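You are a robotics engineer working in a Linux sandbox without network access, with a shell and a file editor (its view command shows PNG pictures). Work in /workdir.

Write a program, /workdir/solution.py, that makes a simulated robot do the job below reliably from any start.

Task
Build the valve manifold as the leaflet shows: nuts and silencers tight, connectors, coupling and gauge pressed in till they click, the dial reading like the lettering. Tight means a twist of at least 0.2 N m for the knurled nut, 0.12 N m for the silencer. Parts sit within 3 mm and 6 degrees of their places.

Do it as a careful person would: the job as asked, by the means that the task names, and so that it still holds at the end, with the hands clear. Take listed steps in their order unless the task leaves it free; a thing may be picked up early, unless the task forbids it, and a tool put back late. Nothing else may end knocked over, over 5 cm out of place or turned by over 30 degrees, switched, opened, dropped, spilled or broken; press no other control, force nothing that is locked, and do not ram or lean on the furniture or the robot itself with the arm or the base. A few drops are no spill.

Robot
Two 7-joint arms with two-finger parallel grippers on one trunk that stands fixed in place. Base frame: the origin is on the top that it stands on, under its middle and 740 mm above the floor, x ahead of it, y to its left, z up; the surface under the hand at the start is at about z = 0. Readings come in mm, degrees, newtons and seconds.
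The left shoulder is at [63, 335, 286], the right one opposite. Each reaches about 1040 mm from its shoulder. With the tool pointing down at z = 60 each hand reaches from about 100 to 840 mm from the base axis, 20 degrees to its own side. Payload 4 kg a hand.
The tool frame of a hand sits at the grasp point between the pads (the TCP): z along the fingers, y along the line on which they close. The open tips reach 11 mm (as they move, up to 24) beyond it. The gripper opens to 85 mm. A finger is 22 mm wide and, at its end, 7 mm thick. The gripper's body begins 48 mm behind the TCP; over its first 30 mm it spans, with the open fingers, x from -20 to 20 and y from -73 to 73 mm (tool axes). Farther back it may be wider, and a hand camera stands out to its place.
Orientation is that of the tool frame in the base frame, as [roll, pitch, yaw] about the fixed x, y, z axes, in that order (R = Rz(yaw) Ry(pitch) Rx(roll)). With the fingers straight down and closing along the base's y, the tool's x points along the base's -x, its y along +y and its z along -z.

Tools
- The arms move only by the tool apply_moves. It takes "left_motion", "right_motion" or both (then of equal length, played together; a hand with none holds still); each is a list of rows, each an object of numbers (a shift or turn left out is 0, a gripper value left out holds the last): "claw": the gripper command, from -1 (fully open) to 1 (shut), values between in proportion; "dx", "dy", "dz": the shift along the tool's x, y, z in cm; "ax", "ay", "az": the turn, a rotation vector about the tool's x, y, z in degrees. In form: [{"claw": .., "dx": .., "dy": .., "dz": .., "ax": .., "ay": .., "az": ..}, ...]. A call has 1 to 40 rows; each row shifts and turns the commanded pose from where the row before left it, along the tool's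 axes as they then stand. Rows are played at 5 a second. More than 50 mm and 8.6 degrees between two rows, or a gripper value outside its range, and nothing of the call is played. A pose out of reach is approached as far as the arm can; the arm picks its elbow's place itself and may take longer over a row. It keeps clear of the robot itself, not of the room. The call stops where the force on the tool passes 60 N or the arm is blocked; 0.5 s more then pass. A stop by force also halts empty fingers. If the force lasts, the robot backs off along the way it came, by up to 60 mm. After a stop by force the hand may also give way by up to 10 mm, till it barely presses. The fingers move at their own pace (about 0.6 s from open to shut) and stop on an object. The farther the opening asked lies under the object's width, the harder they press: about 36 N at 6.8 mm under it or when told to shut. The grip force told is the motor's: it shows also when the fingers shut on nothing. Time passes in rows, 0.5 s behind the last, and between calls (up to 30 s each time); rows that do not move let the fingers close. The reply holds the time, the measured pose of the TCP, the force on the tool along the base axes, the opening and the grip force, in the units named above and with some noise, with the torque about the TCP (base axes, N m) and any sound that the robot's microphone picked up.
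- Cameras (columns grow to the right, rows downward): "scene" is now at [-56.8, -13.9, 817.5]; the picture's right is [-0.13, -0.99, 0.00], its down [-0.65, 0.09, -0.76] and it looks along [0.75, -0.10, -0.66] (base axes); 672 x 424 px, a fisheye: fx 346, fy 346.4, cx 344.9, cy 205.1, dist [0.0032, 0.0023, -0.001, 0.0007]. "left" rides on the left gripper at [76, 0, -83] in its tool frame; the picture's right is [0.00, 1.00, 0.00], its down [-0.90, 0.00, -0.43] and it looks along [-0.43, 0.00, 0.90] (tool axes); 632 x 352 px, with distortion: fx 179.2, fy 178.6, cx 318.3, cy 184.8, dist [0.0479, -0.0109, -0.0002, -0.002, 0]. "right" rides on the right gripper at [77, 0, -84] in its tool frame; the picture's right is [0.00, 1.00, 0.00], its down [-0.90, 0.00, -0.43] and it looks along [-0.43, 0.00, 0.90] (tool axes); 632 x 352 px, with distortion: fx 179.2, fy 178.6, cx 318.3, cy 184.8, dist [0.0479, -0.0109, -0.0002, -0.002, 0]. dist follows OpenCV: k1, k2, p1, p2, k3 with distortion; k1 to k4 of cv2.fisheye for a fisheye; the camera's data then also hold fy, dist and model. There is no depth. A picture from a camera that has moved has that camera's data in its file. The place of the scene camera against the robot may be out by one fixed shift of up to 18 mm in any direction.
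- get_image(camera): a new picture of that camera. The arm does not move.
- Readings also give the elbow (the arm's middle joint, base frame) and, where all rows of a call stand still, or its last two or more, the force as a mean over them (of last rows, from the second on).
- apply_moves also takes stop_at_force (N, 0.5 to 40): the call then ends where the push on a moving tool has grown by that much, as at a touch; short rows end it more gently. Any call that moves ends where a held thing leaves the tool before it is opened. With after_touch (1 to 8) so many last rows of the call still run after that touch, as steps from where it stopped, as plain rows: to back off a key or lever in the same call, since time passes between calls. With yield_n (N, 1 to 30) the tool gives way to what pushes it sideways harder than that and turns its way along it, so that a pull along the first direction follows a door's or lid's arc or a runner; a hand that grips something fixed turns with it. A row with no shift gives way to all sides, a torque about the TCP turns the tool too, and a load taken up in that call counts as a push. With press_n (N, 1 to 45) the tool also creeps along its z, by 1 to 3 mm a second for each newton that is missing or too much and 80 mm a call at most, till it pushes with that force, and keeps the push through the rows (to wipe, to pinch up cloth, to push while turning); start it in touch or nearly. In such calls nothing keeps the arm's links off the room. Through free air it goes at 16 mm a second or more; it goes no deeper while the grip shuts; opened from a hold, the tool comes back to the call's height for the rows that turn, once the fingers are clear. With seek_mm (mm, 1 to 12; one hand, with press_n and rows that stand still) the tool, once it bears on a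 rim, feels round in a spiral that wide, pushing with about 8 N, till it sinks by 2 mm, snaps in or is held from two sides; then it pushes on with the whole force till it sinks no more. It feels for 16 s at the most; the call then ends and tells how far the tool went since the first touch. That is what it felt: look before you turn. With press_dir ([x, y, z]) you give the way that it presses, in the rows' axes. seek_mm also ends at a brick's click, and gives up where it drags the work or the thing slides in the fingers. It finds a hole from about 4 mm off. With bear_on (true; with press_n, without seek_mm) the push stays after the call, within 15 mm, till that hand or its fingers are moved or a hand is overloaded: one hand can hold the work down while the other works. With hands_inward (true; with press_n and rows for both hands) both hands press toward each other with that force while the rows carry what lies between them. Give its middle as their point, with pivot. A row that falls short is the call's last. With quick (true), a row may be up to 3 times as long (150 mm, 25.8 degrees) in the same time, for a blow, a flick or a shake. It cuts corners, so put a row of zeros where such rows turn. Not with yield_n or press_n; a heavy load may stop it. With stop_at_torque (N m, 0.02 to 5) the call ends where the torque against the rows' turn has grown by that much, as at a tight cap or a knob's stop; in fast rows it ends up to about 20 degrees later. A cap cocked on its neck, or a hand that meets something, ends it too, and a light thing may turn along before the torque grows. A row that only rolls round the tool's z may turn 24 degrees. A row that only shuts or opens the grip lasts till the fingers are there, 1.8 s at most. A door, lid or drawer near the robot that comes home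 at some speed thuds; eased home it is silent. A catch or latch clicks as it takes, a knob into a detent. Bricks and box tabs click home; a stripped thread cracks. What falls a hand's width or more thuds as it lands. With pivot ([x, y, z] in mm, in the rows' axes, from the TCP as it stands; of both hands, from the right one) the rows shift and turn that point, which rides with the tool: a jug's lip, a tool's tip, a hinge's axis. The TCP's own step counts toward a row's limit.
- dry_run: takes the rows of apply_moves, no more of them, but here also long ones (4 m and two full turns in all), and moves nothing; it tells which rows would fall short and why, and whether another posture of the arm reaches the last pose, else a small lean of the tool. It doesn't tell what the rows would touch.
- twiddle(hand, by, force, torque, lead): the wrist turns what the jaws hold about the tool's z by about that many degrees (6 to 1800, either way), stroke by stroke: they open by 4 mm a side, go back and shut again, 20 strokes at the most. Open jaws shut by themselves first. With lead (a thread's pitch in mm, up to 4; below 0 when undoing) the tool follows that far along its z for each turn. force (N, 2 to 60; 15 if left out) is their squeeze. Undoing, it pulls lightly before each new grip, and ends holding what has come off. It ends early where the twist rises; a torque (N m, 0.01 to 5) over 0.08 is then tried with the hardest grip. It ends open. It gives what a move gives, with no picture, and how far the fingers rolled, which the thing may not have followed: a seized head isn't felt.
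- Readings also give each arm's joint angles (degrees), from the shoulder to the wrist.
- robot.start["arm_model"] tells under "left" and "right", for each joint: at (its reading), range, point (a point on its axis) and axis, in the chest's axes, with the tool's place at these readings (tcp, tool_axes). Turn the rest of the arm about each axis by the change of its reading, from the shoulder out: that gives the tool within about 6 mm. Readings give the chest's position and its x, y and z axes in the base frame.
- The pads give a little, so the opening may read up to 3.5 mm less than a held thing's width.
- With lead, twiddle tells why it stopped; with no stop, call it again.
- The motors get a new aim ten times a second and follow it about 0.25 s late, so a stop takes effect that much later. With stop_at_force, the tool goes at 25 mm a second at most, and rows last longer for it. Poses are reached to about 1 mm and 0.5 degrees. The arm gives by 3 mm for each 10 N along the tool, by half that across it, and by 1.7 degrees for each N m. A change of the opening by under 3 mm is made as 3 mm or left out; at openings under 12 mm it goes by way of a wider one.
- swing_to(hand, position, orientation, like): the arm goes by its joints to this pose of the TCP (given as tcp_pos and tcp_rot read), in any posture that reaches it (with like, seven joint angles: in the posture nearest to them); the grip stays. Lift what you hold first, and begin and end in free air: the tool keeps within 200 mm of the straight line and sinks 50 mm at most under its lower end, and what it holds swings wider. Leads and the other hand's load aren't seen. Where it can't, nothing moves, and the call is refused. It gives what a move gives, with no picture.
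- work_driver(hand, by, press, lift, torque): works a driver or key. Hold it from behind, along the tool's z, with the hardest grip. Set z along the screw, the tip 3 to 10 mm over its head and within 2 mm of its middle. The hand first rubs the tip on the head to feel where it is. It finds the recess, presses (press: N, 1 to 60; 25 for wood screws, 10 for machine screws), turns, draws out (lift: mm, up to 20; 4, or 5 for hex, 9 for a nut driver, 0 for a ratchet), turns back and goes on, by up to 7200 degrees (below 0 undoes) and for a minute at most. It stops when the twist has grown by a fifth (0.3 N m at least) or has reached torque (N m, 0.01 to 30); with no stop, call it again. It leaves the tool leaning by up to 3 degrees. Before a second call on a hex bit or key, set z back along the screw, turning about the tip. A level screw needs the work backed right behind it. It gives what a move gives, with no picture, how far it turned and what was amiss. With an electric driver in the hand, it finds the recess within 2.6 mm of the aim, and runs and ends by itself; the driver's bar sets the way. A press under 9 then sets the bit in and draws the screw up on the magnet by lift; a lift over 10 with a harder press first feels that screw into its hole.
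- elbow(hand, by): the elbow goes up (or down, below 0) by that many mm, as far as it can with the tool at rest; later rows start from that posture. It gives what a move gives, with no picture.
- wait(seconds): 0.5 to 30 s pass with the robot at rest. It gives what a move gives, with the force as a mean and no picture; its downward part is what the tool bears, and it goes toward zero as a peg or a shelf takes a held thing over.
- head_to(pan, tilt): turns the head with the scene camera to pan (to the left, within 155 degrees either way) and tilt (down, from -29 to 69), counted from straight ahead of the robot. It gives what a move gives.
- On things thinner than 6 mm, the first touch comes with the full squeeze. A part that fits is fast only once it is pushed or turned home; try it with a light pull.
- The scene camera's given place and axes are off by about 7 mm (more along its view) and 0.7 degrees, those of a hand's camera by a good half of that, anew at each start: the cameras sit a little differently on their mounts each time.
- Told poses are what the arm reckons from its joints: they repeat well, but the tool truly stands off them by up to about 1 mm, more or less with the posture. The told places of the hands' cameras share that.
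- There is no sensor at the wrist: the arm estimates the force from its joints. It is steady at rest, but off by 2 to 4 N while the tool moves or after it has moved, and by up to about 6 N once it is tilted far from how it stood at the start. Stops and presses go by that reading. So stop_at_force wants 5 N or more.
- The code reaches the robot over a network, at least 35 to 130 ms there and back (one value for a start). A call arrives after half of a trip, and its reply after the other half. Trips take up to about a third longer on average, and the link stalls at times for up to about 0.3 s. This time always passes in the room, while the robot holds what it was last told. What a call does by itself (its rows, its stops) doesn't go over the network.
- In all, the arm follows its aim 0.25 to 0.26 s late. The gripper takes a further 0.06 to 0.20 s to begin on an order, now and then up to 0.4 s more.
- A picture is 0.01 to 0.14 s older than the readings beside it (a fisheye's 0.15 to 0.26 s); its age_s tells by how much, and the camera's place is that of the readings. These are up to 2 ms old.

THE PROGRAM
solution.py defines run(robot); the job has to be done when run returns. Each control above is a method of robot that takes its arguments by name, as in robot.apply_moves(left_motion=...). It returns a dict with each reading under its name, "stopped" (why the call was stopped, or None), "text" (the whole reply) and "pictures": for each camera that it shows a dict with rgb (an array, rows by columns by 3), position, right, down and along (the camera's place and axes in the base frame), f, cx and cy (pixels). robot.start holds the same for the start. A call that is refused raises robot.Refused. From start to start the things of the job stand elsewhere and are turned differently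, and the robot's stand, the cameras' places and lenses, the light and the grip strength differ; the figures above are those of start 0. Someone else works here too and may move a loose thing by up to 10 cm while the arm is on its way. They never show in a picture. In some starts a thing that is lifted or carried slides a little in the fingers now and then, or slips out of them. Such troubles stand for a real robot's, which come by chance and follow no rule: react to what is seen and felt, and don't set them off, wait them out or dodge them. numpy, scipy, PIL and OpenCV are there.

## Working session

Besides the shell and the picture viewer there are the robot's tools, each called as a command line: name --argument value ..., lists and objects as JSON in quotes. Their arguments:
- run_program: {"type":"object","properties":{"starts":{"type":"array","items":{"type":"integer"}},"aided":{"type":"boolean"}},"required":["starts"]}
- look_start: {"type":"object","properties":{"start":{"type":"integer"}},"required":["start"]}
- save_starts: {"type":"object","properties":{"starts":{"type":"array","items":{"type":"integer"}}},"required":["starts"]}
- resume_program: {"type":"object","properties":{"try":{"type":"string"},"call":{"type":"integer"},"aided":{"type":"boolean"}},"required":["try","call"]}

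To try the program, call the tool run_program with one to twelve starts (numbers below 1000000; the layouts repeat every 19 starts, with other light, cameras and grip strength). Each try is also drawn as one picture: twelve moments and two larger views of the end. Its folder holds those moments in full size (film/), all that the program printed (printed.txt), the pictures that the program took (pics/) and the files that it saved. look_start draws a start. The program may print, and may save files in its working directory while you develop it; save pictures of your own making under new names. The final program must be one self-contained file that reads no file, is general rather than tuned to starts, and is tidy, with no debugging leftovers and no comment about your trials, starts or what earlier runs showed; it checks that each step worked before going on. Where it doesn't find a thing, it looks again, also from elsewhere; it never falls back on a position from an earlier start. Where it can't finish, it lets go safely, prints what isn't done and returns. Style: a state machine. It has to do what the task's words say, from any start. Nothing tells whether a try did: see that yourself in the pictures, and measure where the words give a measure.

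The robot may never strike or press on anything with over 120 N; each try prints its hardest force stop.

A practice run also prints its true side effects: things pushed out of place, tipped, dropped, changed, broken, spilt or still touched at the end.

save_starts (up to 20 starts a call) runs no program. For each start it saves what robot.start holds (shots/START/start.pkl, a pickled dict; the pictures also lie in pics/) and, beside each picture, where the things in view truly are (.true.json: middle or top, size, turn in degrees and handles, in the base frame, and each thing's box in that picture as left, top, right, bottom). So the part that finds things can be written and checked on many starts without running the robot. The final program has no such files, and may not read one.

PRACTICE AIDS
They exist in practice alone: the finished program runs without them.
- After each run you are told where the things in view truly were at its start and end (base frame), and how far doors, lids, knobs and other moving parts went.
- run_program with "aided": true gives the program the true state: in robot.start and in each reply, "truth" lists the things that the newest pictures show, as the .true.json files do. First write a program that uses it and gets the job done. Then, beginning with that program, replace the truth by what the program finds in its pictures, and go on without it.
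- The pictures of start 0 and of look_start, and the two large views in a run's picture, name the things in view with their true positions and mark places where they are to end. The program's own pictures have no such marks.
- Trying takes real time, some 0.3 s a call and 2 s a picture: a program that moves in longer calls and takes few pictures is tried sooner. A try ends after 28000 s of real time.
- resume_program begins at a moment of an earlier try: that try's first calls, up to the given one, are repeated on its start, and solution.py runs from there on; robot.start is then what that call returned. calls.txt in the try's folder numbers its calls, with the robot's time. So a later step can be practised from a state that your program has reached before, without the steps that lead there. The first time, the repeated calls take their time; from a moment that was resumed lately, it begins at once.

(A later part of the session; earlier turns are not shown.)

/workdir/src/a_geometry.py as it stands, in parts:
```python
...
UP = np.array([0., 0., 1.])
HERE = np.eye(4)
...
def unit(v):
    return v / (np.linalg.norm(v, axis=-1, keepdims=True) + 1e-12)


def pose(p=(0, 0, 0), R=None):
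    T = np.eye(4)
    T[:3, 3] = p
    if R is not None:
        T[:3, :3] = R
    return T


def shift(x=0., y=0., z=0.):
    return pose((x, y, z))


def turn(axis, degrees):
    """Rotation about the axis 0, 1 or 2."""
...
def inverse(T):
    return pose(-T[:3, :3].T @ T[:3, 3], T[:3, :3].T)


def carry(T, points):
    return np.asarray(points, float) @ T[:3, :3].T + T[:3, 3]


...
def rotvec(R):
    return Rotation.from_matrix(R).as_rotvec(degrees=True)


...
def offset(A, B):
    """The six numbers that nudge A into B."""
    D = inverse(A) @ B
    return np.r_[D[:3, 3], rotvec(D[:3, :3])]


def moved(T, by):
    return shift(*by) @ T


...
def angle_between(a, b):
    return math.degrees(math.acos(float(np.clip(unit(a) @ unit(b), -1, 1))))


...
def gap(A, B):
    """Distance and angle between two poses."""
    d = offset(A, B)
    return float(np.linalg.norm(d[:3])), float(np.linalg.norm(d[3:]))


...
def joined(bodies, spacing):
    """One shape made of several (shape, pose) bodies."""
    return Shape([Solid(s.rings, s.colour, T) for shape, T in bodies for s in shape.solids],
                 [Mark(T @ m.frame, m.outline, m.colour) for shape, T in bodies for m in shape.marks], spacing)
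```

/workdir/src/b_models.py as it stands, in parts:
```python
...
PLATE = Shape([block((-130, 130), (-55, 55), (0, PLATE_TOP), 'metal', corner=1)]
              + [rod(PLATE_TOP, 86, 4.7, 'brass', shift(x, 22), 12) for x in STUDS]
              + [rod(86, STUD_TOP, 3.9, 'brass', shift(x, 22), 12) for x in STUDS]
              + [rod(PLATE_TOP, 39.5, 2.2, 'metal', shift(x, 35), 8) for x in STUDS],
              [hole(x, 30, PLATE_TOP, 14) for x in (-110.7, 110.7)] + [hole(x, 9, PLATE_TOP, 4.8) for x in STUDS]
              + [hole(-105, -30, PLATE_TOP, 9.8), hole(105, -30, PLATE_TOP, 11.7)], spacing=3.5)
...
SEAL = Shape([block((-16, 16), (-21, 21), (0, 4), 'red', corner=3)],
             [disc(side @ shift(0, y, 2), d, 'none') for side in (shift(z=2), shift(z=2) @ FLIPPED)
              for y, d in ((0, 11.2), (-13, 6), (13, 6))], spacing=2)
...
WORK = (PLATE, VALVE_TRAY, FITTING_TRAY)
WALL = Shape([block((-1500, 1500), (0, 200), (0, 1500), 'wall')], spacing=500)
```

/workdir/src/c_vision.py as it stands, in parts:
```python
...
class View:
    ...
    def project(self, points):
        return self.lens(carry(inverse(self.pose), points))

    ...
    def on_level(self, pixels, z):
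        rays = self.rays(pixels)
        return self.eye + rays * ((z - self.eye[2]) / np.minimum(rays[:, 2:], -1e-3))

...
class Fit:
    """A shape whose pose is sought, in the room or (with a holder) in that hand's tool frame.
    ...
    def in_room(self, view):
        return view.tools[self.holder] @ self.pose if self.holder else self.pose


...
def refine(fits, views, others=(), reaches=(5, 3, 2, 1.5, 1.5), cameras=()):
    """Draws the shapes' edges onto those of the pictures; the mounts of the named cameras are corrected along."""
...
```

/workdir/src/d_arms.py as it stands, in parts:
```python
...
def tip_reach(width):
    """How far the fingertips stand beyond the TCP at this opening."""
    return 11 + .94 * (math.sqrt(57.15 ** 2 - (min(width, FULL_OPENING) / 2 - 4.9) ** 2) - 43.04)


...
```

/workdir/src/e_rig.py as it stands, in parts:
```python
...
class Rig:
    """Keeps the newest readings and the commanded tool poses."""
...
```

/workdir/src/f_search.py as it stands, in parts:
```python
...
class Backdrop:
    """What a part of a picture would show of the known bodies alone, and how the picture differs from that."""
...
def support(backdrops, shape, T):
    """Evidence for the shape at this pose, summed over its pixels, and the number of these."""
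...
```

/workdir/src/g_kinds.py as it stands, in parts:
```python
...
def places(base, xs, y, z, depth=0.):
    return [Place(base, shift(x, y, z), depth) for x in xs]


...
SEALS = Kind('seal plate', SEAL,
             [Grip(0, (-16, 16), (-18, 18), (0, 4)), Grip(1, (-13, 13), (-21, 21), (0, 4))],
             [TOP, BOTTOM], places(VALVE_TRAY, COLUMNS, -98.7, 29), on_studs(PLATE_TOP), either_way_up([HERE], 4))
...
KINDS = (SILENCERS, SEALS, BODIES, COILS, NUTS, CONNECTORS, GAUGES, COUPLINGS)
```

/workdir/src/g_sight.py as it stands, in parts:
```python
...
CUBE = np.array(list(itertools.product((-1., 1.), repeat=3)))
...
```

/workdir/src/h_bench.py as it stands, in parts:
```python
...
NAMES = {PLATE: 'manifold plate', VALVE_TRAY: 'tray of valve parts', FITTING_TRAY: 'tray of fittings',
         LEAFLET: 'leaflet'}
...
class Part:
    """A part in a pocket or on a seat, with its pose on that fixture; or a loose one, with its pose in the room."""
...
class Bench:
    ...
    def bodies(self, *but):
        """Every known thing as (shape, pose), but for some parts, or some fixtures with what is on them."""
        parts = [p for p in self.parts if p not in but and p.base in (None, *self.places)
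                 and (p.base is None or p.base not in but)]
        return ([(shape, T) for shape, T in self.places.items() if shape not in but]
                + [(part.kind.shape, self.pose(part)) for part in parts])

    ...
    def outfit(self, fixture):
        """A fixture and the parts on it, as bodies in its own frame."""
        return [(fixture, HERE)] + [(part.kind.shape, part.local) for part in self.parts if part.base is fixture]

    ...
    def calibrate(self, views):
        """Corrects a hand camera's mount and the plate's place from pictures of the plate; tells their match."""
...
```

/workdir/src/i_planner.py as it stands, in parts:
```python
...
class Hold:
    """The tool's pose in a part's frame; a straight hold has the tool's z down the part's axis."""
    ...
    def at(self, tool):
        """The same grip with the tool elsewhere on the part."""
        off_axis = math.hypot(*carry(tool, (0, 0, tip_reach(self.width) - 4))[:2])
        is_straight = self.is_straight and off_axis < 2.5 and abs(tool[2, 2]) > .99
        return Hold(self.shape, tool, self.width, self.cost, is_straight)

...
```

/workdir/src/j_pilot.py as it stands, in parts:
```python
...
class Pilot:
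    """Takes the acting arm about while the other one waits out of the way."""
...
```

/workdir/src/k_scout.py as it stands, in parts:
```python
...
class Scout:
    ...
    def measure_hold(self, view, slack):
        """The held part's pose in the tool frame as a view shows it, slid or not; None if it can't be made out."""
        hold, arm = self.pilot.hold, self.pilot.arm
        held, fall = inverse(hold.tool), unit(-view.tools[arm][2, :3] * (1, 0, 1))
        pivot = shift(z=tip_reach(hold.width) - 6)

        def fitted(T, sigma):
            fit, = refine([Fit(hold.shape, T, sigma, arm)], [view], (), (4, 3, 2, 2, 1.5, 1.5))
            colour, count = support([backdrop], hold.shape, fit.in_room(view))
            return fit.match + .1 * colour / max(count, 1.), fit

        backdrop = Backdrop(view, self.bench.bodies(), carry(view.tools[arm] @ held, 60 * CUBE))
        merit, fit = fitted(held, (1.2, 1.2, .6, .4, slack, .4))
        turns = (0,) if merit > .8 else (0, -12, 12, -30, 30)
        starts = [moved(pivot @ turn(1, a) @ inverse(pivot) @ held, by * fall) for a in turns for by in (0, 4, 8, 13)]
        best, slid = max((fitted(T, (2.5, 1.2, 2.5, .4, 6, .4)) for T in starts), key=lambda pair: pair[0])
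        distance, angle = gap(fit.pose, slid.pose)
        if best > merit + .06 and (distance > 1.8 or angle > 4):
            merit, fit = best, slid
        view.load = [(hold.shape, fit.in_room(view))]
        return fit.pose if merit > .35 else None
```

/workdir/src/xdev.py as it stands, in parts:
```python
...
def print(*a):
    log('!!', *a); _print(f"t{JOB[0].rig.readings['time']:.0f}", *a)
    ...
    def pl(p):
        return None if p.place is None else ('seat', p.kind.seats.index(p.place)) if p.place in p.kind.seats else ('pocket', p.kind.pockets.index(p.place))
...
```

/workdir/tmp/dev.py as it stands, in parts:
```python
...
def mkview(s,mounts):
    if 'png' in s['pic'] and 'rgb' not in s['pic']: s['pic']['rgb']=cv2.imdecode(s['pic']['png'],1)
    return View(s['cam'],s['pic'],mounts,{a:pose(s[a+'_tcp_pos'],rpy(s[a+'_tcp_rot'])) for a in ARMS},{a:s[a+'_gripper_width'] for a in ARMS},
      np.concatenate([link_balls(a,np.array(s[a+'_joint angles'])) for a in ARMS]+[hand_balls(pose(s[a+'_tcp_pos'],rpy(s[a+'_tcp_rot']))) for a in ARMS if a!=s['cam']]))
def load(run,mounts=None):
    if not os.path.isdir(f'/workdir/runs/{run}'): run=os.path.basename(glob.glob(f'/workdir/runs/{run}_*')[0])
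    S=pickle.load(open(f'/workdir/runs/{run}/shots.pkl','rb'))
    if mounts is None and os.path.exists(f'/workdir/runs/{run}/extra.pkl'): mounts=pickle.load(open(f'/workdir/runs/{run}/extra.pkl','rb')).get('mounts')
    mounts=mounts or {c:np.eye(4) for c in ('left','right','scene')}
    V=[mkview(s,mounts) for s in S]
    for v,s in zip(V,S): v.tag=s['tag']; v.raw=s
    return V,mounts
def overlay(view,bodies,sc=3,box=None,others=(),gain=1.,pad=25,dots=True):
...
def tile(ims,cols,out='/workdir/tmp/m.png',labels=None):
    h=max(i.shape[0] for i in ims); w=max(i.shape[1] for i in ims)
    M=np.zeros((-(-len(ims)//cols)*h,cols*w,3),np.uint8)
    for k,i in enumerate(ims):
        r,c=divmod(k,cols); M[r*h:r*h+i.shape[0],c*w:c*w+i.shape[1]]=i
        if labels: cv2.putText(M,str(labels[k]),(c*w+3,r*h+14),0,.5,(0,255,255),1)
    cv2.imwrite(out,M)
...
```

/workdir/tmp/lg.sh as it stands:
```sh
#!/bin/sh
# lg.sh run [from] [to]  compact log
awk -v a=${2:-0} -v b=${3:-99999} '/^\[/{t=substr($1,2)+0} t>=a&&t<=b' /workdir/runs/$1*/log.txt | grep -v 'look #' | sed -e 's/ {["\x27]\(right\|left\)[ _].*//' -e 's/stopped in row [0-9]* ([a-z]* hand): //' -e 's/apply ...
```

```bash
cd /workdir && tmp/lg.sh 018_start3 0 90 | cut -c1-400;  grep -v 'look #\|identify' runs/018_start3/log.txt | sed -n 14,34p
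cat > tmp/s.py <<'E'
exec(open('/workdir/tmp/dev.py').read())
INV={v:k for k,v in NAMES.items()}; INV['wall']=WALL
def rundir(r): return glob.glob(f'/workdir/runs/{r}*')[0]
def shots(r):
    S=pickle.load(open(rundir(r)+'/shots.pkl','rb')); V=[]
    class L:
        def __len__(s): return len(S)
        def __getitem__(s,i):
            if isinstance(i,slice): return [s[k] for k in range(*i.indices(len(S)))]
            d=S[i]
            if 'v' not in d: v=mkview(d,dict(d['mounts'])); v.tag=d['tag']; v.raw=d; v.number=i; d['v']=v
            return d['v']
    return L()
def bench_of(v):
    b=Bench(); P=v.raw['bench']; b.places={INV[k]:T for k,T in P['places'].items()}
    for k,pl,local,home,*rest in P['parts']:
        kind=KINDS[k]; p=Part(kind,pl and (kind.seats if pl[0]=='seat' else kind.pockets)[pl[1]],local); p.is_home=home; b.parts.append(p)
    return b
def share(V,mounts=None):
    m=dict(mounts or V[-1].mounts)
    for v in V: v.mounts=m
    return V
def shown(v,b=None,sc=1.5,box=None,extra=(),**k):
    b=b or bench_of(v); return overlay(v,[x for x in b.bodies() if x[0] not in (WALL,)]+list(extra),sc,box,**k)
def around(v,p,r=50):
    px=v.project(np.asarray(p)+r*CUBE*(1,1,.6)); c=v.project(np.asarray(p,float)[None])[0]; h=max(np.abs(px-c).max()*.75,20)
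    a=np.clip(c-h,0,[v.columns-10,v.rows-10]).astype(int); b=np.clip(c+h,10,[v.columns,v.rows]).astype(int); return (a[0],a[1],b[0],b[1])
class FakeRig:
    def __init__(s,v): s.v=v; s.readings=v.raw; s.mounts=v.mounts
    tool=Rig.tool; joints=Rig.joints; width=Rig.width; limbs=Rig.limbs
def crew(v,b=None):
    p=Pilot(FakeRig(v),b or bench_of(v)); p.arm=v.camera; p.margin=18.; d=v.raw
    if d['hold']: p.hold=Hold(KINDS[d['kind']].shape,*d['hold'])
    return p,Scout(p)
def dst(s):
    t = s.tool
    return f"lean{angle_between(t[:3,2],-UP):.0f}{'^' if t[2,0]>0 else 'v'} sl{math.degrees(math.asin(abs(t[2,1]))):.0f} op{s.opening-s.hold.width:.0f} arc{s.arc} at{s.pose[:3,3].round()}"
E
cat > tmp/a.py <<'E'
exec(open('/workdir/tmp/s.py').read())
V=shots('018_start3'); b=bench_of(V[13])
tile([shown(V[0],b,1.2),shown(V[7],b,1.2),shown(V[8],b,1.2),shown(V[10],b,1.2)],2)
E
python tmp/a.py
```

```text
[0s survey | seek leaflet m0.63 d[0. 0. 0.] | seek ve parts m0.63 d[0. 0. 0.] | seek ld plate m0.53 d[0. 0. 0.] | seek fittings m0.35 d[0. 0. 0.]
[30s inspect | seek ld plate m0.95 d[-29.9 -1.8 -0.5] | seek ld plate m0.95 d[0.1 0. -0. ] | seek ld plate m0.92 d[3.8 -2.4 -0.1] | seek ld plate m0.92 d[0.4 3.4 0.1] | seek ld plate m0.88 d[-2. 0.3 0. ] | seek ld plate m0.97 d[-0.1 0.1 0. ] | seek ld plate m0.93 d[0.3 -0.1 -0.1] | seek ld plate m0.96 d[-0.1 0.1 0. ] | seek ld plate m0.97 d[-0. -0.1 0. ] | calibrate m0.96 [1.5 -1.6 2.2 -0.1 0.1 0.
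[87s choose | PLAN right c23 w23 seat | lean2^ sl0 op14 arc(0, 168) at[357. -500. 25.] | lean0v sl0 op14 arc[-48, 60] at[355. -256. 28.] cpu1
[87s approach | refit fittings m0.66 d[-0. -0. -0.] | seek fittings m0.51 d[0.1 -3.6 -0. ] | refit fittings m0.50 d[-0. 0. -0.] | identify silencer c2.0 m0.76 M2.15 p[356.8 -500.6 26. ] yaw-5.1 tilt2.4 | add silencer p[356.8 -500.6 26. ] yaw-5.1 tilt2.4 loose
    seek ld plate m0.96 d[-0.1  0.1  0. ]
    seek ld plate m0.97 d[-0.  -0.1  0. ]
    calibrate m0.96 [ 1.5 -1.6  2.2 -0.1  0.1  0.1]
    refit fittings m0.16 d[0.8 0.3 0.2]
    seek fittings m0.68 d[24.6 27.   0.7]
    refit fittings m0.69 d[-0. -0.  0.]
    refit fittings m0.68 d[-0.3 -0.  -0. ]
    seek leaflet m0.90 d[-13.3 -34.   -1.1]
    seek ve parts m0.81 d[-16.1 -11.4  -0.7]
    add silencer p[ 419.1 -403.4   25.4] yaw176.9 tilt127.7 loose
    add connector p[ 464.3 -411.    12. ] yaw-79.0 tilt90.0 loose
    add silencer p[ 356.6 -500.2   24.8] yaw15.4 tilt1.6 loose
    add gauge p[ 480.4 -568.5   20.1] yaw92.8 tilt90.0 loose
    add connector p[ 293.5 -560.6   49. ] yaw89.8 tilt180.0 loose
    add connector p[ 294.4 -501.4   49.7] yaw88.1 tilt175.6 loose
   leaflet p[ 508.9 -186.8    0. ] yaw-89.9 tilt0.0
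   tray of valve parts p[323.4 136.4   0. ] yaw-79.6 tilt0.0
   manifold plate p[ 258.6 -194.2    0. ] yaw-47.8 tilt0.0
   tray of fittings p[ 323.4 -499.8   -0. ] yaw89.9 tilt0.0
   wall p[ 726.9 -190.4    0. ] yaw-90.9 tilt0.0
   silencer loose p[ 419.1 -403.4   25.4] yaw176.9 tilt127.7
```

View /workdir/tmp/m.png

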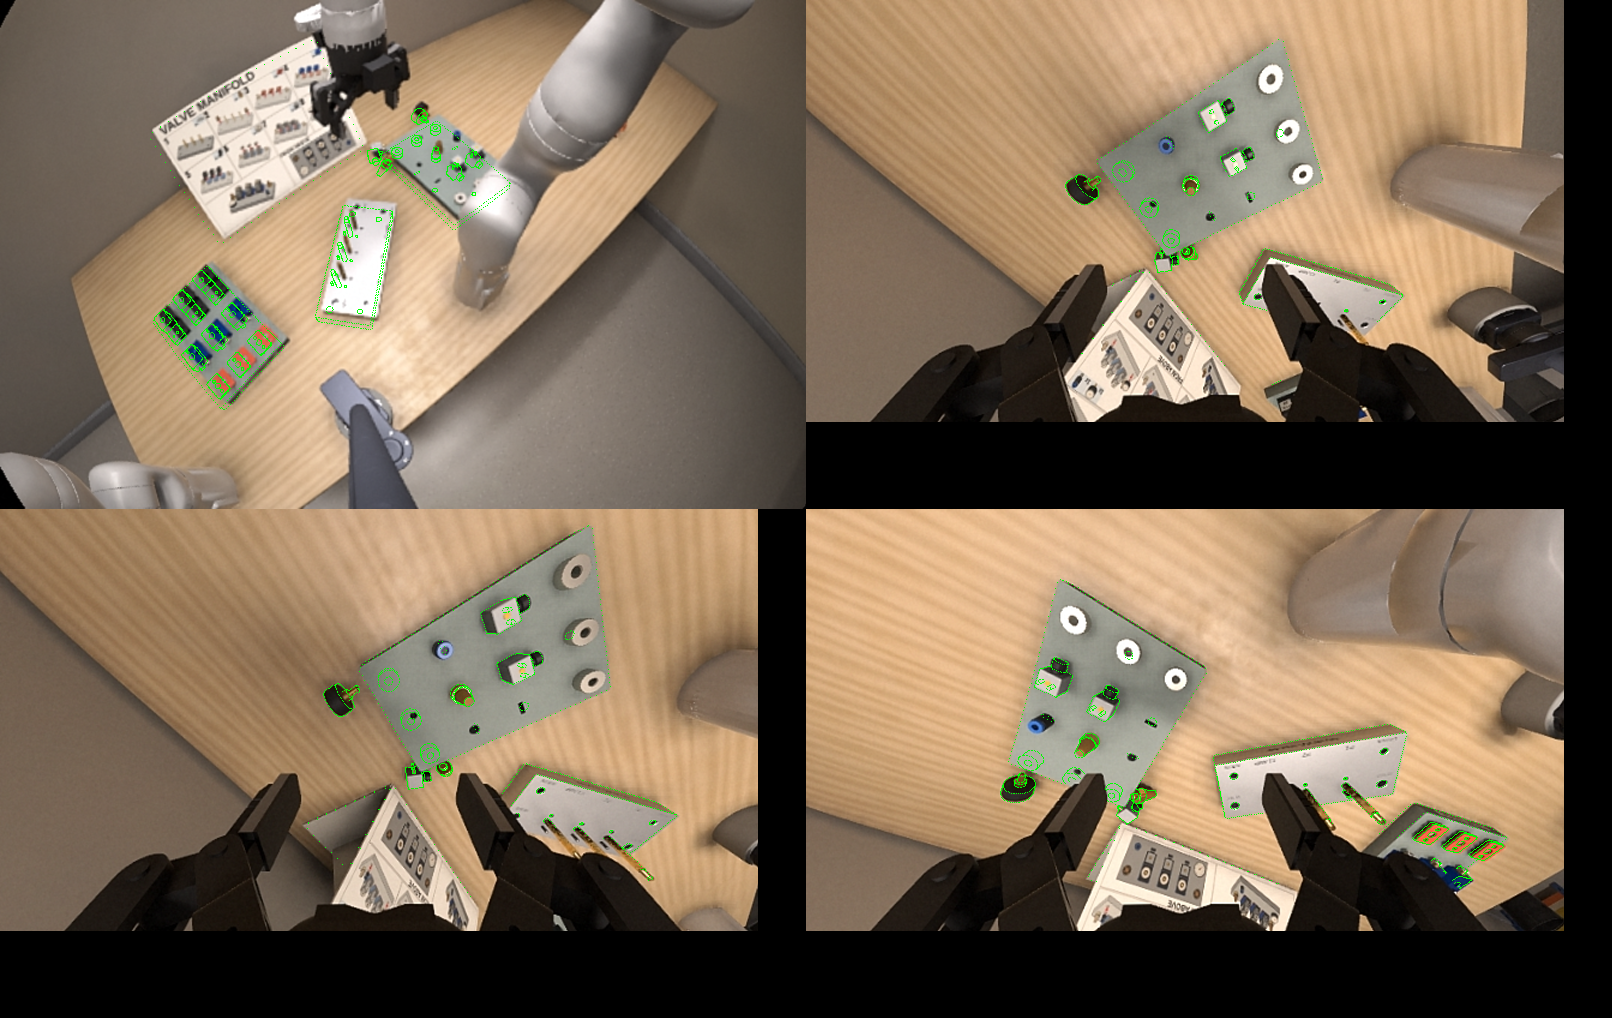

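```bash
cd /workdir && cat > tmp/a.py <<'E'
exec(open('/workdir/tmp/s.py').read())
V=shots('018_start6'); ims=[]; L=[]
for v in V[:]:
    if v.raw['hold'] and KINDS[v.raw['kind']] is SEALS:
        T=v.tools[v.camera]@inverse(v.raw['hold'][0]); box=around(v,T[:3,3],45)
        ims.append(overlay(v,[(SEAL,T)],380,box)); L.append(f'{v.number} {v.tag}')
tile(ims,4,labels=L)
E
python tmp/a.py; cp tmp/m.png tmp/m1.png; cat > tmp/a.py <<'E'
exec(open('/workdir/tmp/s.py').read())
V=shots('018_start4'); W=[v for v in V[:] if v.camera=='right'][:6]; share(W); b=bench_of(W[-1])
tile([shown(v,b,1.2) for v in W[:4]],2)
E
python tmp/a.py
```

```text
(no output)
```

View /workdir/tmp/m1.png

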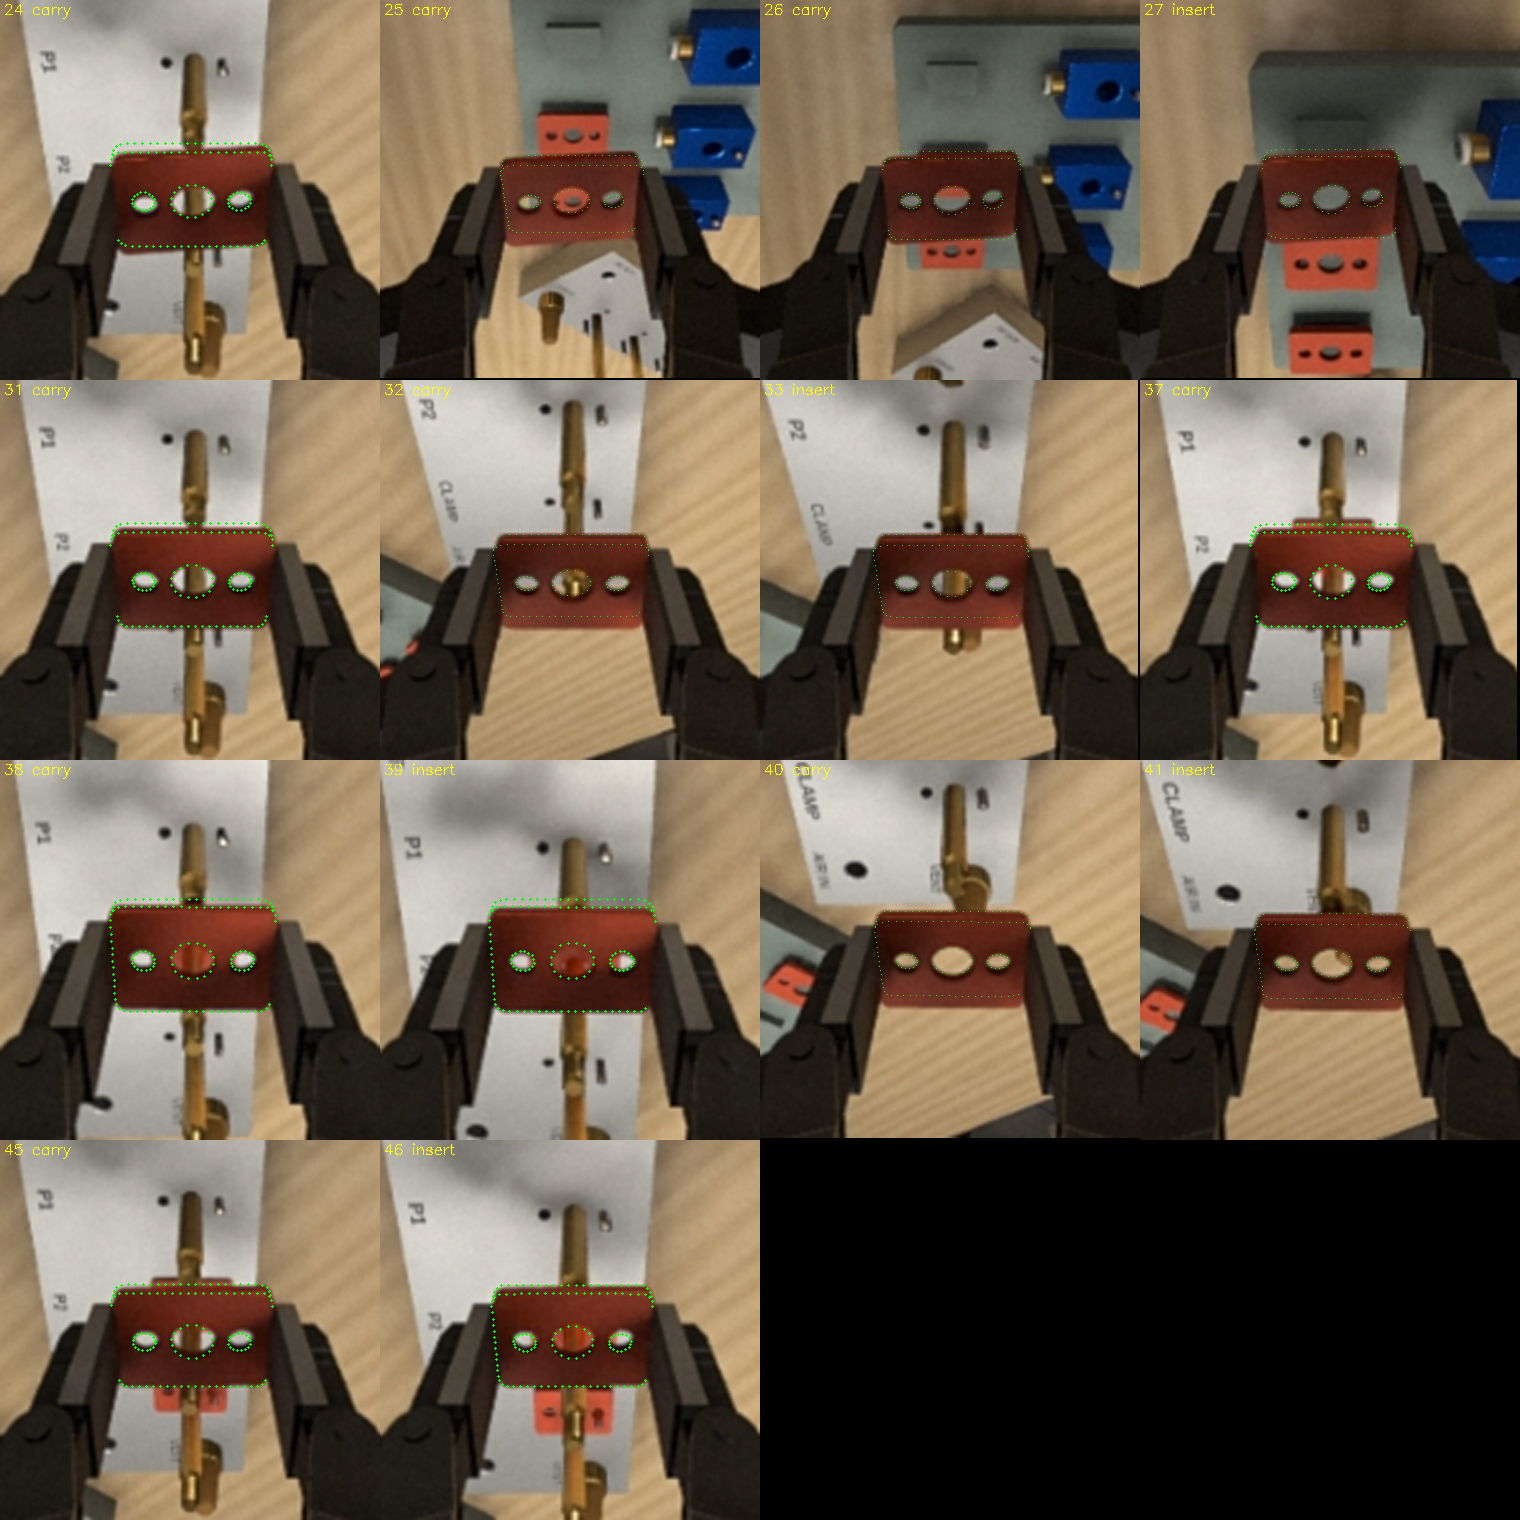

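View /workdir/tmp/m.png

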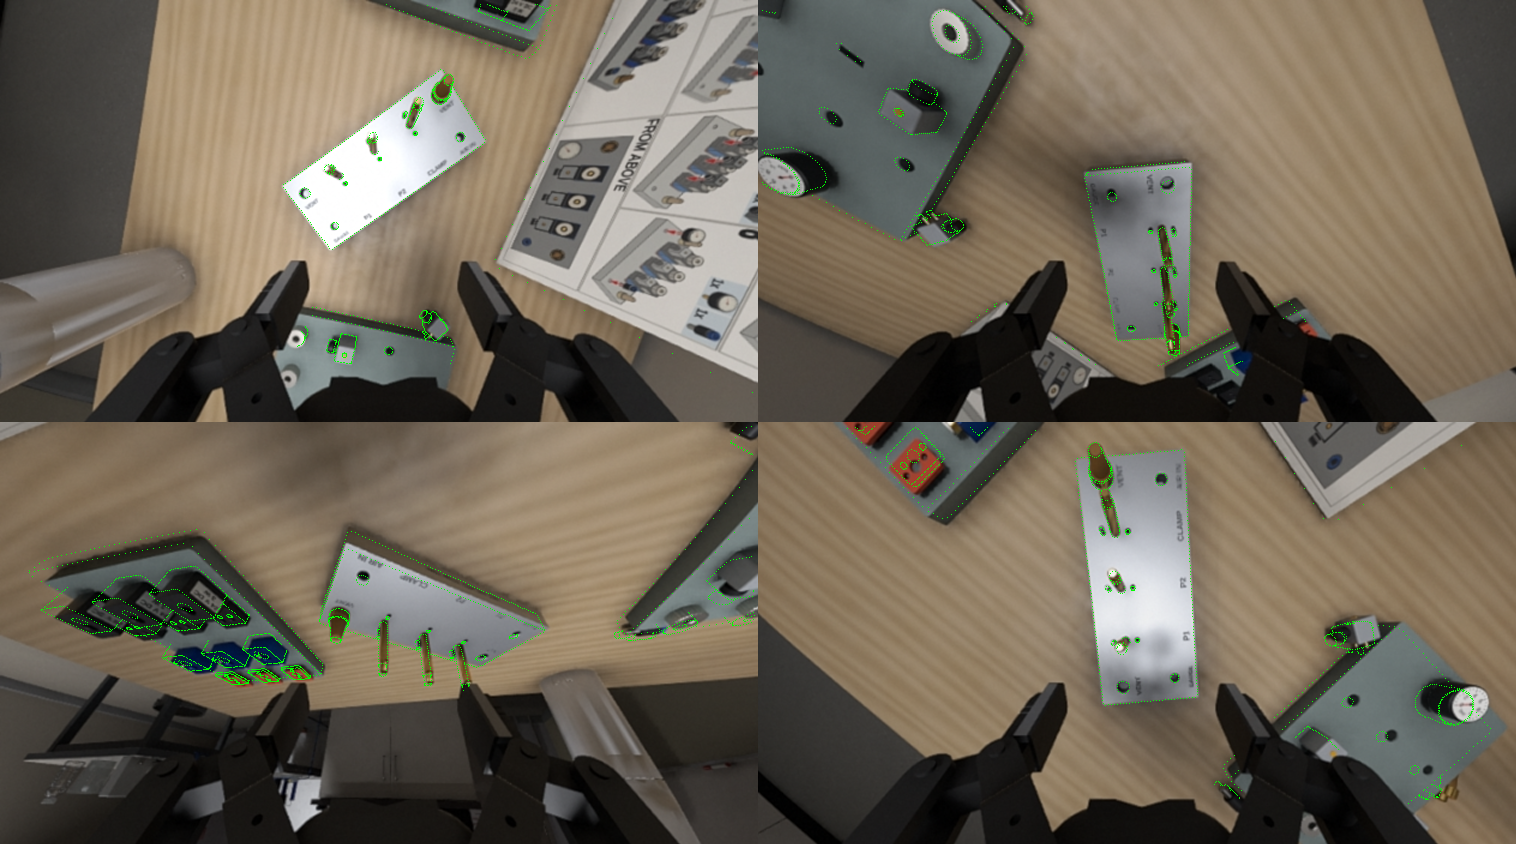

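```bash
cd /workdir && cat > tmp/a.py <<'E'
exec(open('/workdir/tmp/s.py').read())
V=shots('018_start4'); W=[v for v in V[:] if v.camera=='right'][:4]
for v in W: print(v.number, np.round(v.raw['right_joint angles']), v.tools['right'][:3,3], 'lean',angle_between(v.tools['right'][:3,2],-UP), 'camtilt', angle_between(v.told[:3,2],-UP), offset(v.tools['right'],v.told))
def per_view(b,W):
    sh=joined(b.outfit(PLATE),3.5); out=[]
    for v in W:
        f,=refine([Fit(sh,b.places[PLATE],on_level(.01,.01))],[v],b.bodies(PLATE),(1.5,)); out.append(round(f.match,2))
    return out
for sub in ([0,1,2,3],[0,1,3],[0,2,3],[1,2,3],[0,1,2]):
    b=bench_of(W[0]); m=share(W,W[0].mounts)[0].mounts; m['right']=HERE; P0=b.places[PLATE]
    r=b.calibrate([W[i] for i in sub]); print(sub,round(r,2),offset(HERE,m['right']),offset(P0,b.places[PLATE])[[0,1,5]],per_view(b,W))
b=bench_of(W[0]); m=share(W,W[0].mounts)[0].mounts; m['right']=HERE
for i in range(3):
    fits=[Fit(joined(b.outfit(f),3.5),b.places[f],on_level(2,.5)) for f in WORK]
    refine(fits,W,[],(8,6,5,4,3,2,1.5,1.5),['right']); print([round(f.match,2) for f in fits],offset(HERE,m['right']),[offset(f.prior,f.pose)[[0,1,5]] for f in fits])
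    for f,g in zip(WORK,fits): b.places[f]=g.pose
    print(per_view(b,W))
E
python tmp/a.py
```

```text
19 [60. 35. -0. 77.  0. 48. -0.] [379.4 226.1 219.6] lean 20.100238465713318 camtilt 5.44313890893369 [ 76.92  -0.85 -84.3  -20.02 -20.05  88.44]
20 [ 66.  62.  -1.  30.   1.  88. 113.] [331.7 301.  162.5] lean 0.22360673629590577 camtilt 25.632313130490143 [ 77.51   0.51 -84.47 -19.88 -20.01  88.41]
21 [ 40.  70.   2.  21. -31.  85. -98.] [527.6 258.5 164. ] lean 29.9013658180366 camtilt 55.35614003843542 [ 76.39   0.56 -83.96 -19.97 -19.97  88.51]
22 [ 75.  57.   1.  45.  20.  73. -79.] [342.1 306.9 160.4] lean 20.00023976151117 camtilt 5.4983342211183475 [ 76.08  -0.52 -84.47 -20.01 -19.99  88.46]
[0, 1, 2, 3] 0.72 [-5.99 -5.89 -4.57 -0.79  1.09 -1.35] [0.43 1.39 1.7 ] [np.float64(0.86), np.float64(0.72), np.float64(0.39), np.float64(0.9)]
[0, 1, 3] 0.94 [-0.81 -0.88 -3.21 -0.11 -0.02 -0.33] [-0.97 -0.2   0.5 ] [np.float64(0.95), np.float64(0.93), np.float64(0.74), np.float64(0.94)]
[0, 2, 3] 0.62 [-10.86  -8.38  -5.06  -1.01   1.91  -1.68] [1.51 3.11 2.05] [np.float64(0.69), np.float64(0.42), np.float64(0.41), np.float64(0.76)]
[1, 2, 3] 0.68 [-3.46 -4.5  -4.4  -0.46  0.48 -2.33] [1.   2.34 2.52] [np.float64(0.55), np.float64(0.7), np.float64(0.39), np.float64(0.93)]
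[0, 1, 2] 0.55 [-0.25 -9.17 -9.02 -0.79  0.24 -2.79] [-1.2   5.98  2.89] [np.float64(0.61), np.float64(0.63), np.float64(0.39), np.float64(0.15)]
[np.float64(0.89), np.float64(0.82), np.float64(0.87)] [ 0.21 -1.11 -3.09 -0.11 -0.24 -0.39] [array([-0.94, -0.12,  0.49]), array([ 0.2 , -2.86,  0.4 ]), array([ 0.8 , -1.95,  0.41])]
[np.float64(0.94), np.float64(0.93), np.float64(0.76), np.float64(0.93)]
[np.float64(0.88), np.float64(0.87), np.float64(0.85)] [ 0.26 -0.97 -3.23 -0.08 -0.25 -0.42] [array([-0.  ,  0.03,  0.03]), array([-0.13, -0.56,  0.17]), array([0.05, 0.15, 0.08])]
[np.float64(0.95), np.float64(0.93), np.float64(0.76), np.float64(0.92)]
[np.float64(0.89), np.float64(0.87), np.float64(0.85)] [ 0.23 -0.94 -3.22 -0.08 -0.25 -0.43] [array([0.  , 0.01, 0.01]), array([-0.02, -0.07,  0.02]), array([-0.02,  0.06,  0.01])]
[np.float64(0.94), np.float64(0.93), np.float64(0.76), np.float64(0.92)]
```

```bash
cd /workdir && python - <<'E'
import re
p='src/k_scout.py'; s=open(p).read()
old=s[s.index("        def fitted(T, sigma):"):s.index("        view.load = [(hold.shape")]
new='''        def fitted(T, sigma):
            fit, = refine([Fit(hold.shape, T, sigma, arm)], [view], (), (4, 3, 2, 2, 1.5, 1.5))
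            return fit.match + .25 * support([backdrop], hold.shape, fit.in_room(view))[0] / size, fit

        backdrop = Backdrop(view, self.bench.bodies(), carry(view.tools[arm] @ held, 60 * CUBE))
        size = max(support([backdrop], hold.shape, view.tools[arm] @ held)[1], 100.)
        merit, fit = fitted(held, (1.2, 1.2, .6, 1, slack, .4))
        starts = [moved(pivot @ turn(1, a) @ inverse(pivot) @ held, by * fall)
                  for a in ((0,) if fit.match > .62 else (0, -12, 12, -30, 30)) for by in (0, 4, 8, 13)]
        best, slid = max((fitted(T, (2.5, 1.2, 2.5, 1, 6, .4)) for T in starts), key=lambda pair: pair[0])
        distance, angle = gap(fit.pose, slid.pose)
        self.note = f'{merit:.2f}/{fit.match:.2f} {best:.2f}/{slid.match:.2f} {distance:.1f} {angle:.0f}'
        if best > merit + .05 + .006 * angle and (distance > 1.8 or angle > 4):
            merit, fit = best, slid
'''
s=s.replace(old,new); open(p,'w').write(s)
E
cat > tmp/h1.py <<'E'
exec(open('/workdir/tmp/s.py').read())
def dd(r,h): return np.r_[(r-h)[:3,3],rotvec(r[:3,:3]@h[:3,:3].T)]
for run in sys.argv[2:]:
    V=shots(run); first=True
    for i in range(1,len(V)):
        v=V[i]
        if not v.raw['hold']: first=True; continue
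        if first: h0=v.raw['hold']; first=False
        v.raw['hold']=h0
        p,sc=crew(v); h=inverse(p.hold.tool); r=sc.measure_hold(v,2.)
        out=f"{run[-2:]} {i:3d} {KINDS[v.raw['kind']].name[:6]:6} {np.round(dd(r,h),1) if r is not None else None} {sc.note}"
        if 'p' in sys.argv[1] and r is not None:
            fall=unit(-v.tools[v.camera][2,:3]*(1,0,1)); piv=shift(z=tip_reach(p.hold.width)-6); res=[]
            for by,a in ((3,0),(6,0),(10,0),(0,10),(3,-10),(0,25)):
                p.hold=p.hold.at(inverse(moved(piv@turn(1,a)@inverse(piv)@r,-by*fall))); q=sc.measure_hold(v,2.)
                res.append('--' if q is None else '%.0f/%.0f'%gap(q,r))
            out+=' | '+' '.join(res)
        print(out)
E
time python tmp/h1.py p 018_start6 018_start4
```

```text
t6  14 silenc [-0.4  0.4  0.1 -0.1 -1.7 -0. ] 0.86/0.77 0.88/0.79 1.3 1 | 5/32 2/1 2/1 1/9 6/13 1/9
t6  15 silenc [ 0.1  0.2  0.2 -0.2 -1.1  0. ] 0.83/0.76 0.87/0.81 1.7 2 | 1/1 7/29 1/1 4/16 10/11 0/0
t6  19 silenc [-0.3  0.5  0.2  0.6 -1.5  0. ] 0.91/0.76 0.93/0.77 0.8 0 | 2/1 2/8 3/8 2/8 4/9 1/1
t6  20 silenc [-0.1  0.5  0.2  0.1 -0.6 -0. ] 1.11/0.81 1.11/0.80 0.7 1 | 6/31 2/2 3/9 1/10 4/10 5/25
t6  24 seal p [ 0.6  0.4  0.1  0.9 11.4 -0.1] 0.84/0.57 1.00/0.73 1.0 12 | 5/13 1/1 2/2 7/23 3/9 7/26
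t6  25 seal p [-0.4 -0.1 -0.1  0.3  0.3 -0. ] 1.13/0.64 1.15/0.65 0.1 0 | 1/10 1/2 1/1 1/10 5/21 1/3
t6  26 seal p [-0.4 -0.1 -0.   0.   0.1  0. ] 1.02/0.69 1.03/0.69 0.3 0 | 1/7 3/11 1/3 3/10 1/0 12/38
t6  27 seal p [-0.6 -0.6 -0.   0.2 -0.2  0. ] 1.04/0.69 1.02/0.67 0.9 1 | 1/1 6/14 1/1 1/10 5/20 2/4
t6  31 seal p [-0.1  0.5 -0.1  0.1 -1.6 -0. ] 0.94/0.66 0.99/0.70 1.6 3 | 3/4 2/12 1/4 1/11 4/21 1/13
t6  32 seal p [-0.8  0.7 -0.1  0.1  1.2 -0. ] 1.26/0.87 1.25/0.85 0.1 0 | 9/32 1/1 3/12 2/11 5/20 3/22
t6  33 seal p [-0.5  0.8 -0.   0.1  1.2 -0. ] 1.19/0.80 1.21/0.82 0.2 0 | 2/11 1/1 4/12 2/11 5/20 0/0
t6  37 seal p [-0.2  0.7  0.1 -0.3 -1.2  0. ] 0.96/0.75 0.97/0.72 2.0 4 | 1/4 2/12 1/3 1/11 5/20 2/24
t6  38 seal p [-0.5  0.7  0.2 -0.2  1.8  0. ] 1.03/0.83 1.05/0.85 1.1 1 | 1/0 6/13 0/0 2/10 4/2 11/28
t6  39 seal p [-0.6  0.8  0.2 -0.2  1.2 -0. ] 1.11/0.88 1.12/0.86 1.6 1 | 1/0 6/13 1/1 2/11 4/2 2/11
t6  40 seal p [-0.6  0.7  0.1 -0.2  1.7  0. ] 1.11/0.79 1.11/0.78 0.3 0 | 10/31 1/0 1/0 3/10 1/0 7/27
t6  41 seal p [-0.4  0.7  0.1 -0.2  1.6  0. ] 1.14/0.80 1.15/0.80 0.7 0 | 10/32 0/1 4/12 2/7 1/1 5/24
t6  45 seal p [-0.3  0.5  0.1  0.4  1.  -0.1] 1.00/0.82 1.01/0.83 0.7 0 | 10/30 0/1 0/1 3/11 1/1 12/38
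t6  46 seal p [-0.5  0.8  0.1  0.2  0.9 -0.1] 1.06/0.78 1.06/0.78 1.0 0 | 10/30 0/1 4/11 2/11 10/22 1/1
t6  50 valve  [-0.8  1.1  1.   0.2  1.   0. ] 1.26/0.92 1.24/0.90 0.9 0 | 6/28 1/0 1/0 0/3 5/20 1/2
t6  51 valve  [-1.1  0.6  1.   0.5  0.2 -0. ] 1.26/0.93 1.25/0.92 1.4 2 | 5/26 1/1 1/1 1/2 2/4 4/24
t6  59 valve  [-0.9 -0.  -0.1  0.1  0.7  0. ] 0.69/0.67 0.73/0.71 1.3 0 | 3/9 3/10 4/10 2/0 6/19 2/2
t6  60 valve  [-1.  -0.3  0.3  0.1  0.7  0.1] 0.82/0.75 0.85/0.77 1.3 0 | 4/11 4/11 4/11 2/0 6/19 2/3
t4  14 silenc [-0.7 -0.3  0.   0.2 -1.3  0. ] 1.03/0.77 1.02/0.75 0.2 1 | 1/0 7/9 7/7 1/10 4/9 0/1
t4  15 silenc [-0.1 -0.2  0.1  0.1 -1.   0. ] 1.06/0.80 1.07/0.81 0.2 0 | 1/1 2/9 2/2 1/10 5/11 4/21
t4  33 silenc [-0.4 -0.6  0.1 -0.  -0.2  0. ] 1.41/0.93 1.40/0.93 0.8 0 | 4/2 1/3 4/11 1/8 1/1 8/24
t4  34 silenc [-0.6 -0.9  0.1  0.   0.2 -0. ] 1.37/0.92 1.33/0.89 0.9 1 | 0/0 6/2 0/0 4/8 3/9 3/8
t4  40 silenc [-0.1 -0.2  0.  -0.1  0.5 -0. ] 1.35/0.78 1.32/0.76 2.8 2 | 4/3 7/5 3/7 -- 5/3 5/26
t4  41 silenc [-0.3 -0.3  0.   0.2  0.1  0. ] 1.31/0.74 1.35/0.77 1.3 1 | 4/3 1/0 3/2 4/2 1/6 4/3
t4  45 silenc [-1.  -0.   2.6 -0.1 -0.8 -0. ] 0.89/0.69 0.98/0.77 2.6 0 | 4/2 7/9 2/8 1/9 5/12 1/8
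t4  46 silenc [-0.   0.1  0.1 -0.4 -0.7 -0. ] 0.87/0.73 0.93/0.77 1.7 1 | 2/1 3/1 3/1 13/8 3/8 0/3
t4  50 seal p [-0.5 -0.1 -0.2  0.6 -2.5 -0.1] 0.83/0.70 0.82/0.67 0.6 2 | 2/5 2/12 1/4 1/12 4/21 2/18
t4  51 seal p [-0.8 -0.2 -0.   0.6 -0.3 -0.1] 1.24/0.83 1.26/0.84 0.5 0 | 2/2 2/12 1/2 1/10 2/1 3/17
t4  52 seal p [-0.8 -0.  -0.   0.7 -0.7 -0.1] 1.08/0.69 1.05/0.66 0.6 1 | 1/0 1/3 3/12 1/11 5/21 2/24
real	0m48.865s
user	1m18.938s
sys	0m1.877s
```

```bash
cd /workdir && cat > tmp/h2.py <<'E'
exec(open('/workdir/tmp/s.py').read())
first=True
for run in sys.argv[1:]:
    V=shots(run)
    for i in range(1,len(V)):
        v=V[i]
        if not v.raw['hold']: first=True; continue
        if first: h0=v.raw['hold']; first=False
        k=KINDS[v.raw['kind']]; T=v.tools[v.camera]; m=carry(T@inverse(h0[0]),k.shape.middle)
        tr=v.raw.get('truth') or []
        if i==14 and run==sys.argv[1]: print(tr[:3], [t['name'] for t in tr])
        c=[(np.linalg.norm(np.array(t.get('middle',[0,0,0]))-m),n,t) for n,t in enumerate(tr)]
        if c and min(c)[0]<25:
            t=min(c)[2]; print(run[-2:],i,k.name[:6],np.round((np.array(t['middle'])-m)@T[:3,:3],1),{a:b for a,b in t.items() if a not in('middle','name','box')})
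E
python tmp/h2.py 018_start6 018_start4 018_start0 | cut -c1-600
```

```text
[{'name': 'valve manifold', 'centre': [480.0, 303.0, 49.0], 'size': [260.0, 110.0, 97.0], 'yaw': 93.0, 'tilt': 0, 'foot_top_z': [0.0, 97.0]}, {'name': 'seal plate', 'centre': [619.0, 602.0, 31.0], 'size': [32.0, 42.0, 4.0], 'yaw': -129.0, 'tilt': 0, 'foot_top_z': [29.0, 33.0]}, {'name': 'valve body', 'centre': [678.0, 555.0, 37.0], 'size': [32.0, 52.0, 29.0], 'yaw': -129.0, 'tilt': 0, 'foot_top_z': [22.0, 51.0]}] ['valve manifold', 'seal plate', 'valve body', 'solenoid coil', 'seal plate', 'valve body', 'solenoid coil', 'seal plate', 'valve body', 'solenoid coil', 'knurled nut', 'coil connecto
```

```bash
cd /workdir && sed -i "s/t.get('middle',\[0,0,0\])/t['centre']/; s/t\['middle'\]/t['centre']/; s/not in('middle','name','box')/in('tilt','foot_top_z')/; /if i==14/d" tmp/h2.py; python tmp/h2.py 018_start6 018_start4 018_start0 | cut -c1-200; python - <<'E'
exec(open('/workdir/tmp/s.py').read())
V=shots('018_start6'); print([t['name'] for t in V[14].raw['truth']])
E
```

```text
t6 24 seal p [-0.   0.2 -1.4] {'tilt': 5, 'foot_top_z': [123.0, 131.0]}
t6 25 seal p [ 0.1 -0.6 -1.4] {'tilt': 13, 'foot_top_z': [122.0, 136.0]}
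t6 26 seal p [ 0.1 -0.5 -1. ] {'tilt': 5, 'foot_top_z': [123.0, 131.0]}
t6 27 seal p [-0.1 -0.6 -0.8] {'tilt': 5, 'foot_top_z': [59.0, 66.0]}
t6 31 seal p [ 1.3 -0.5 -1.7] {'tilt': 1, 'foot_top_z': [124.0, 129.0]}
t6 32 seal p [ 0.2  0.3 -1.4] {'tilt': 11, 'foot_top_z': [124.0, 134.0]}
t6 33 seal p [ 1.1  0.3 -1.5] {'tilt': 11, 'foot_top_z': [106.0, 116.0]}
t6 37 seal p [-0.2 -0.5 -0.5] {'tilt': 1, 'foot_top_z': [124.0, 128.0]}
t6 38 seal p [0.4 0.4 0. ] {'tilt': 6, 'foot_top_z': [123.0, 131.0]}
t6 39 seal p [ 0.3 -0.2 -0.4] {'tilt': 6, 'foot_top_z': [108.0, 115.0]}
t6 40 seal p [-0.5  0.3 -0.2] {'tilt': 10, 'foot_top_z': [123.0, 133.0]}
t6 41 seal p [ 0.5 -0.4  0.2] {'tilt': 10, 'foot_top_z': [106.0, 116.0]}
t6 45 seal p [ 0.3 -0.3 -0.3] {'tilt': 1, 'foot_top_z': [124.0, 129.0]}
t6 46 seal p [-0.1 -0.4  0.2] {'tilt': 2, 'foot_top_z': [107.0, 112.0]}
t6 50 valve  [-0.3  0.2 -0.6] {'tilt': 0, 'foot_top_z': [122.0, 151.0]}
t6 51 valve  [ 0.3 -0.2 -0.2] {'tilt': 1, 'foot_top_z': [104.0, 134.0]}
t6 59 valve  [-0.5 -0.  -0.8] {'tilt': 1, 'foot_top_z': [122.0, 152.0]}
t6 60 valve  [-0.9  0.1 -0.6] {'tilt': 1, 'foot_top_z': [103.0, 133.0]}
t4 50 seal p [-1.   0.3 -0.8] {'tilt': 3, 'foot_top_z': [123.0, 129.0]}
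t4 51 seal p [-0.5 -0.  -0.3] {'tilt': 12, 'foot_top_z': [122.0, 134.0]}
t4 52 seal p [-0.6 -0.1 -0.4] {'tilt': 12, 'foot_top_z': [105.0, 117.0]}
['valve manifold', 'seal plate', 'valve body', 'solenoid coil', 'seal plate', 'valve body', 'solenoid coil', 'seal plate', 'valve body', 'solenoid coil', 'knurled nut', 'coil connector', 'knurled nut', 'coil connector', 'knurled nut', 'coil connector']
```

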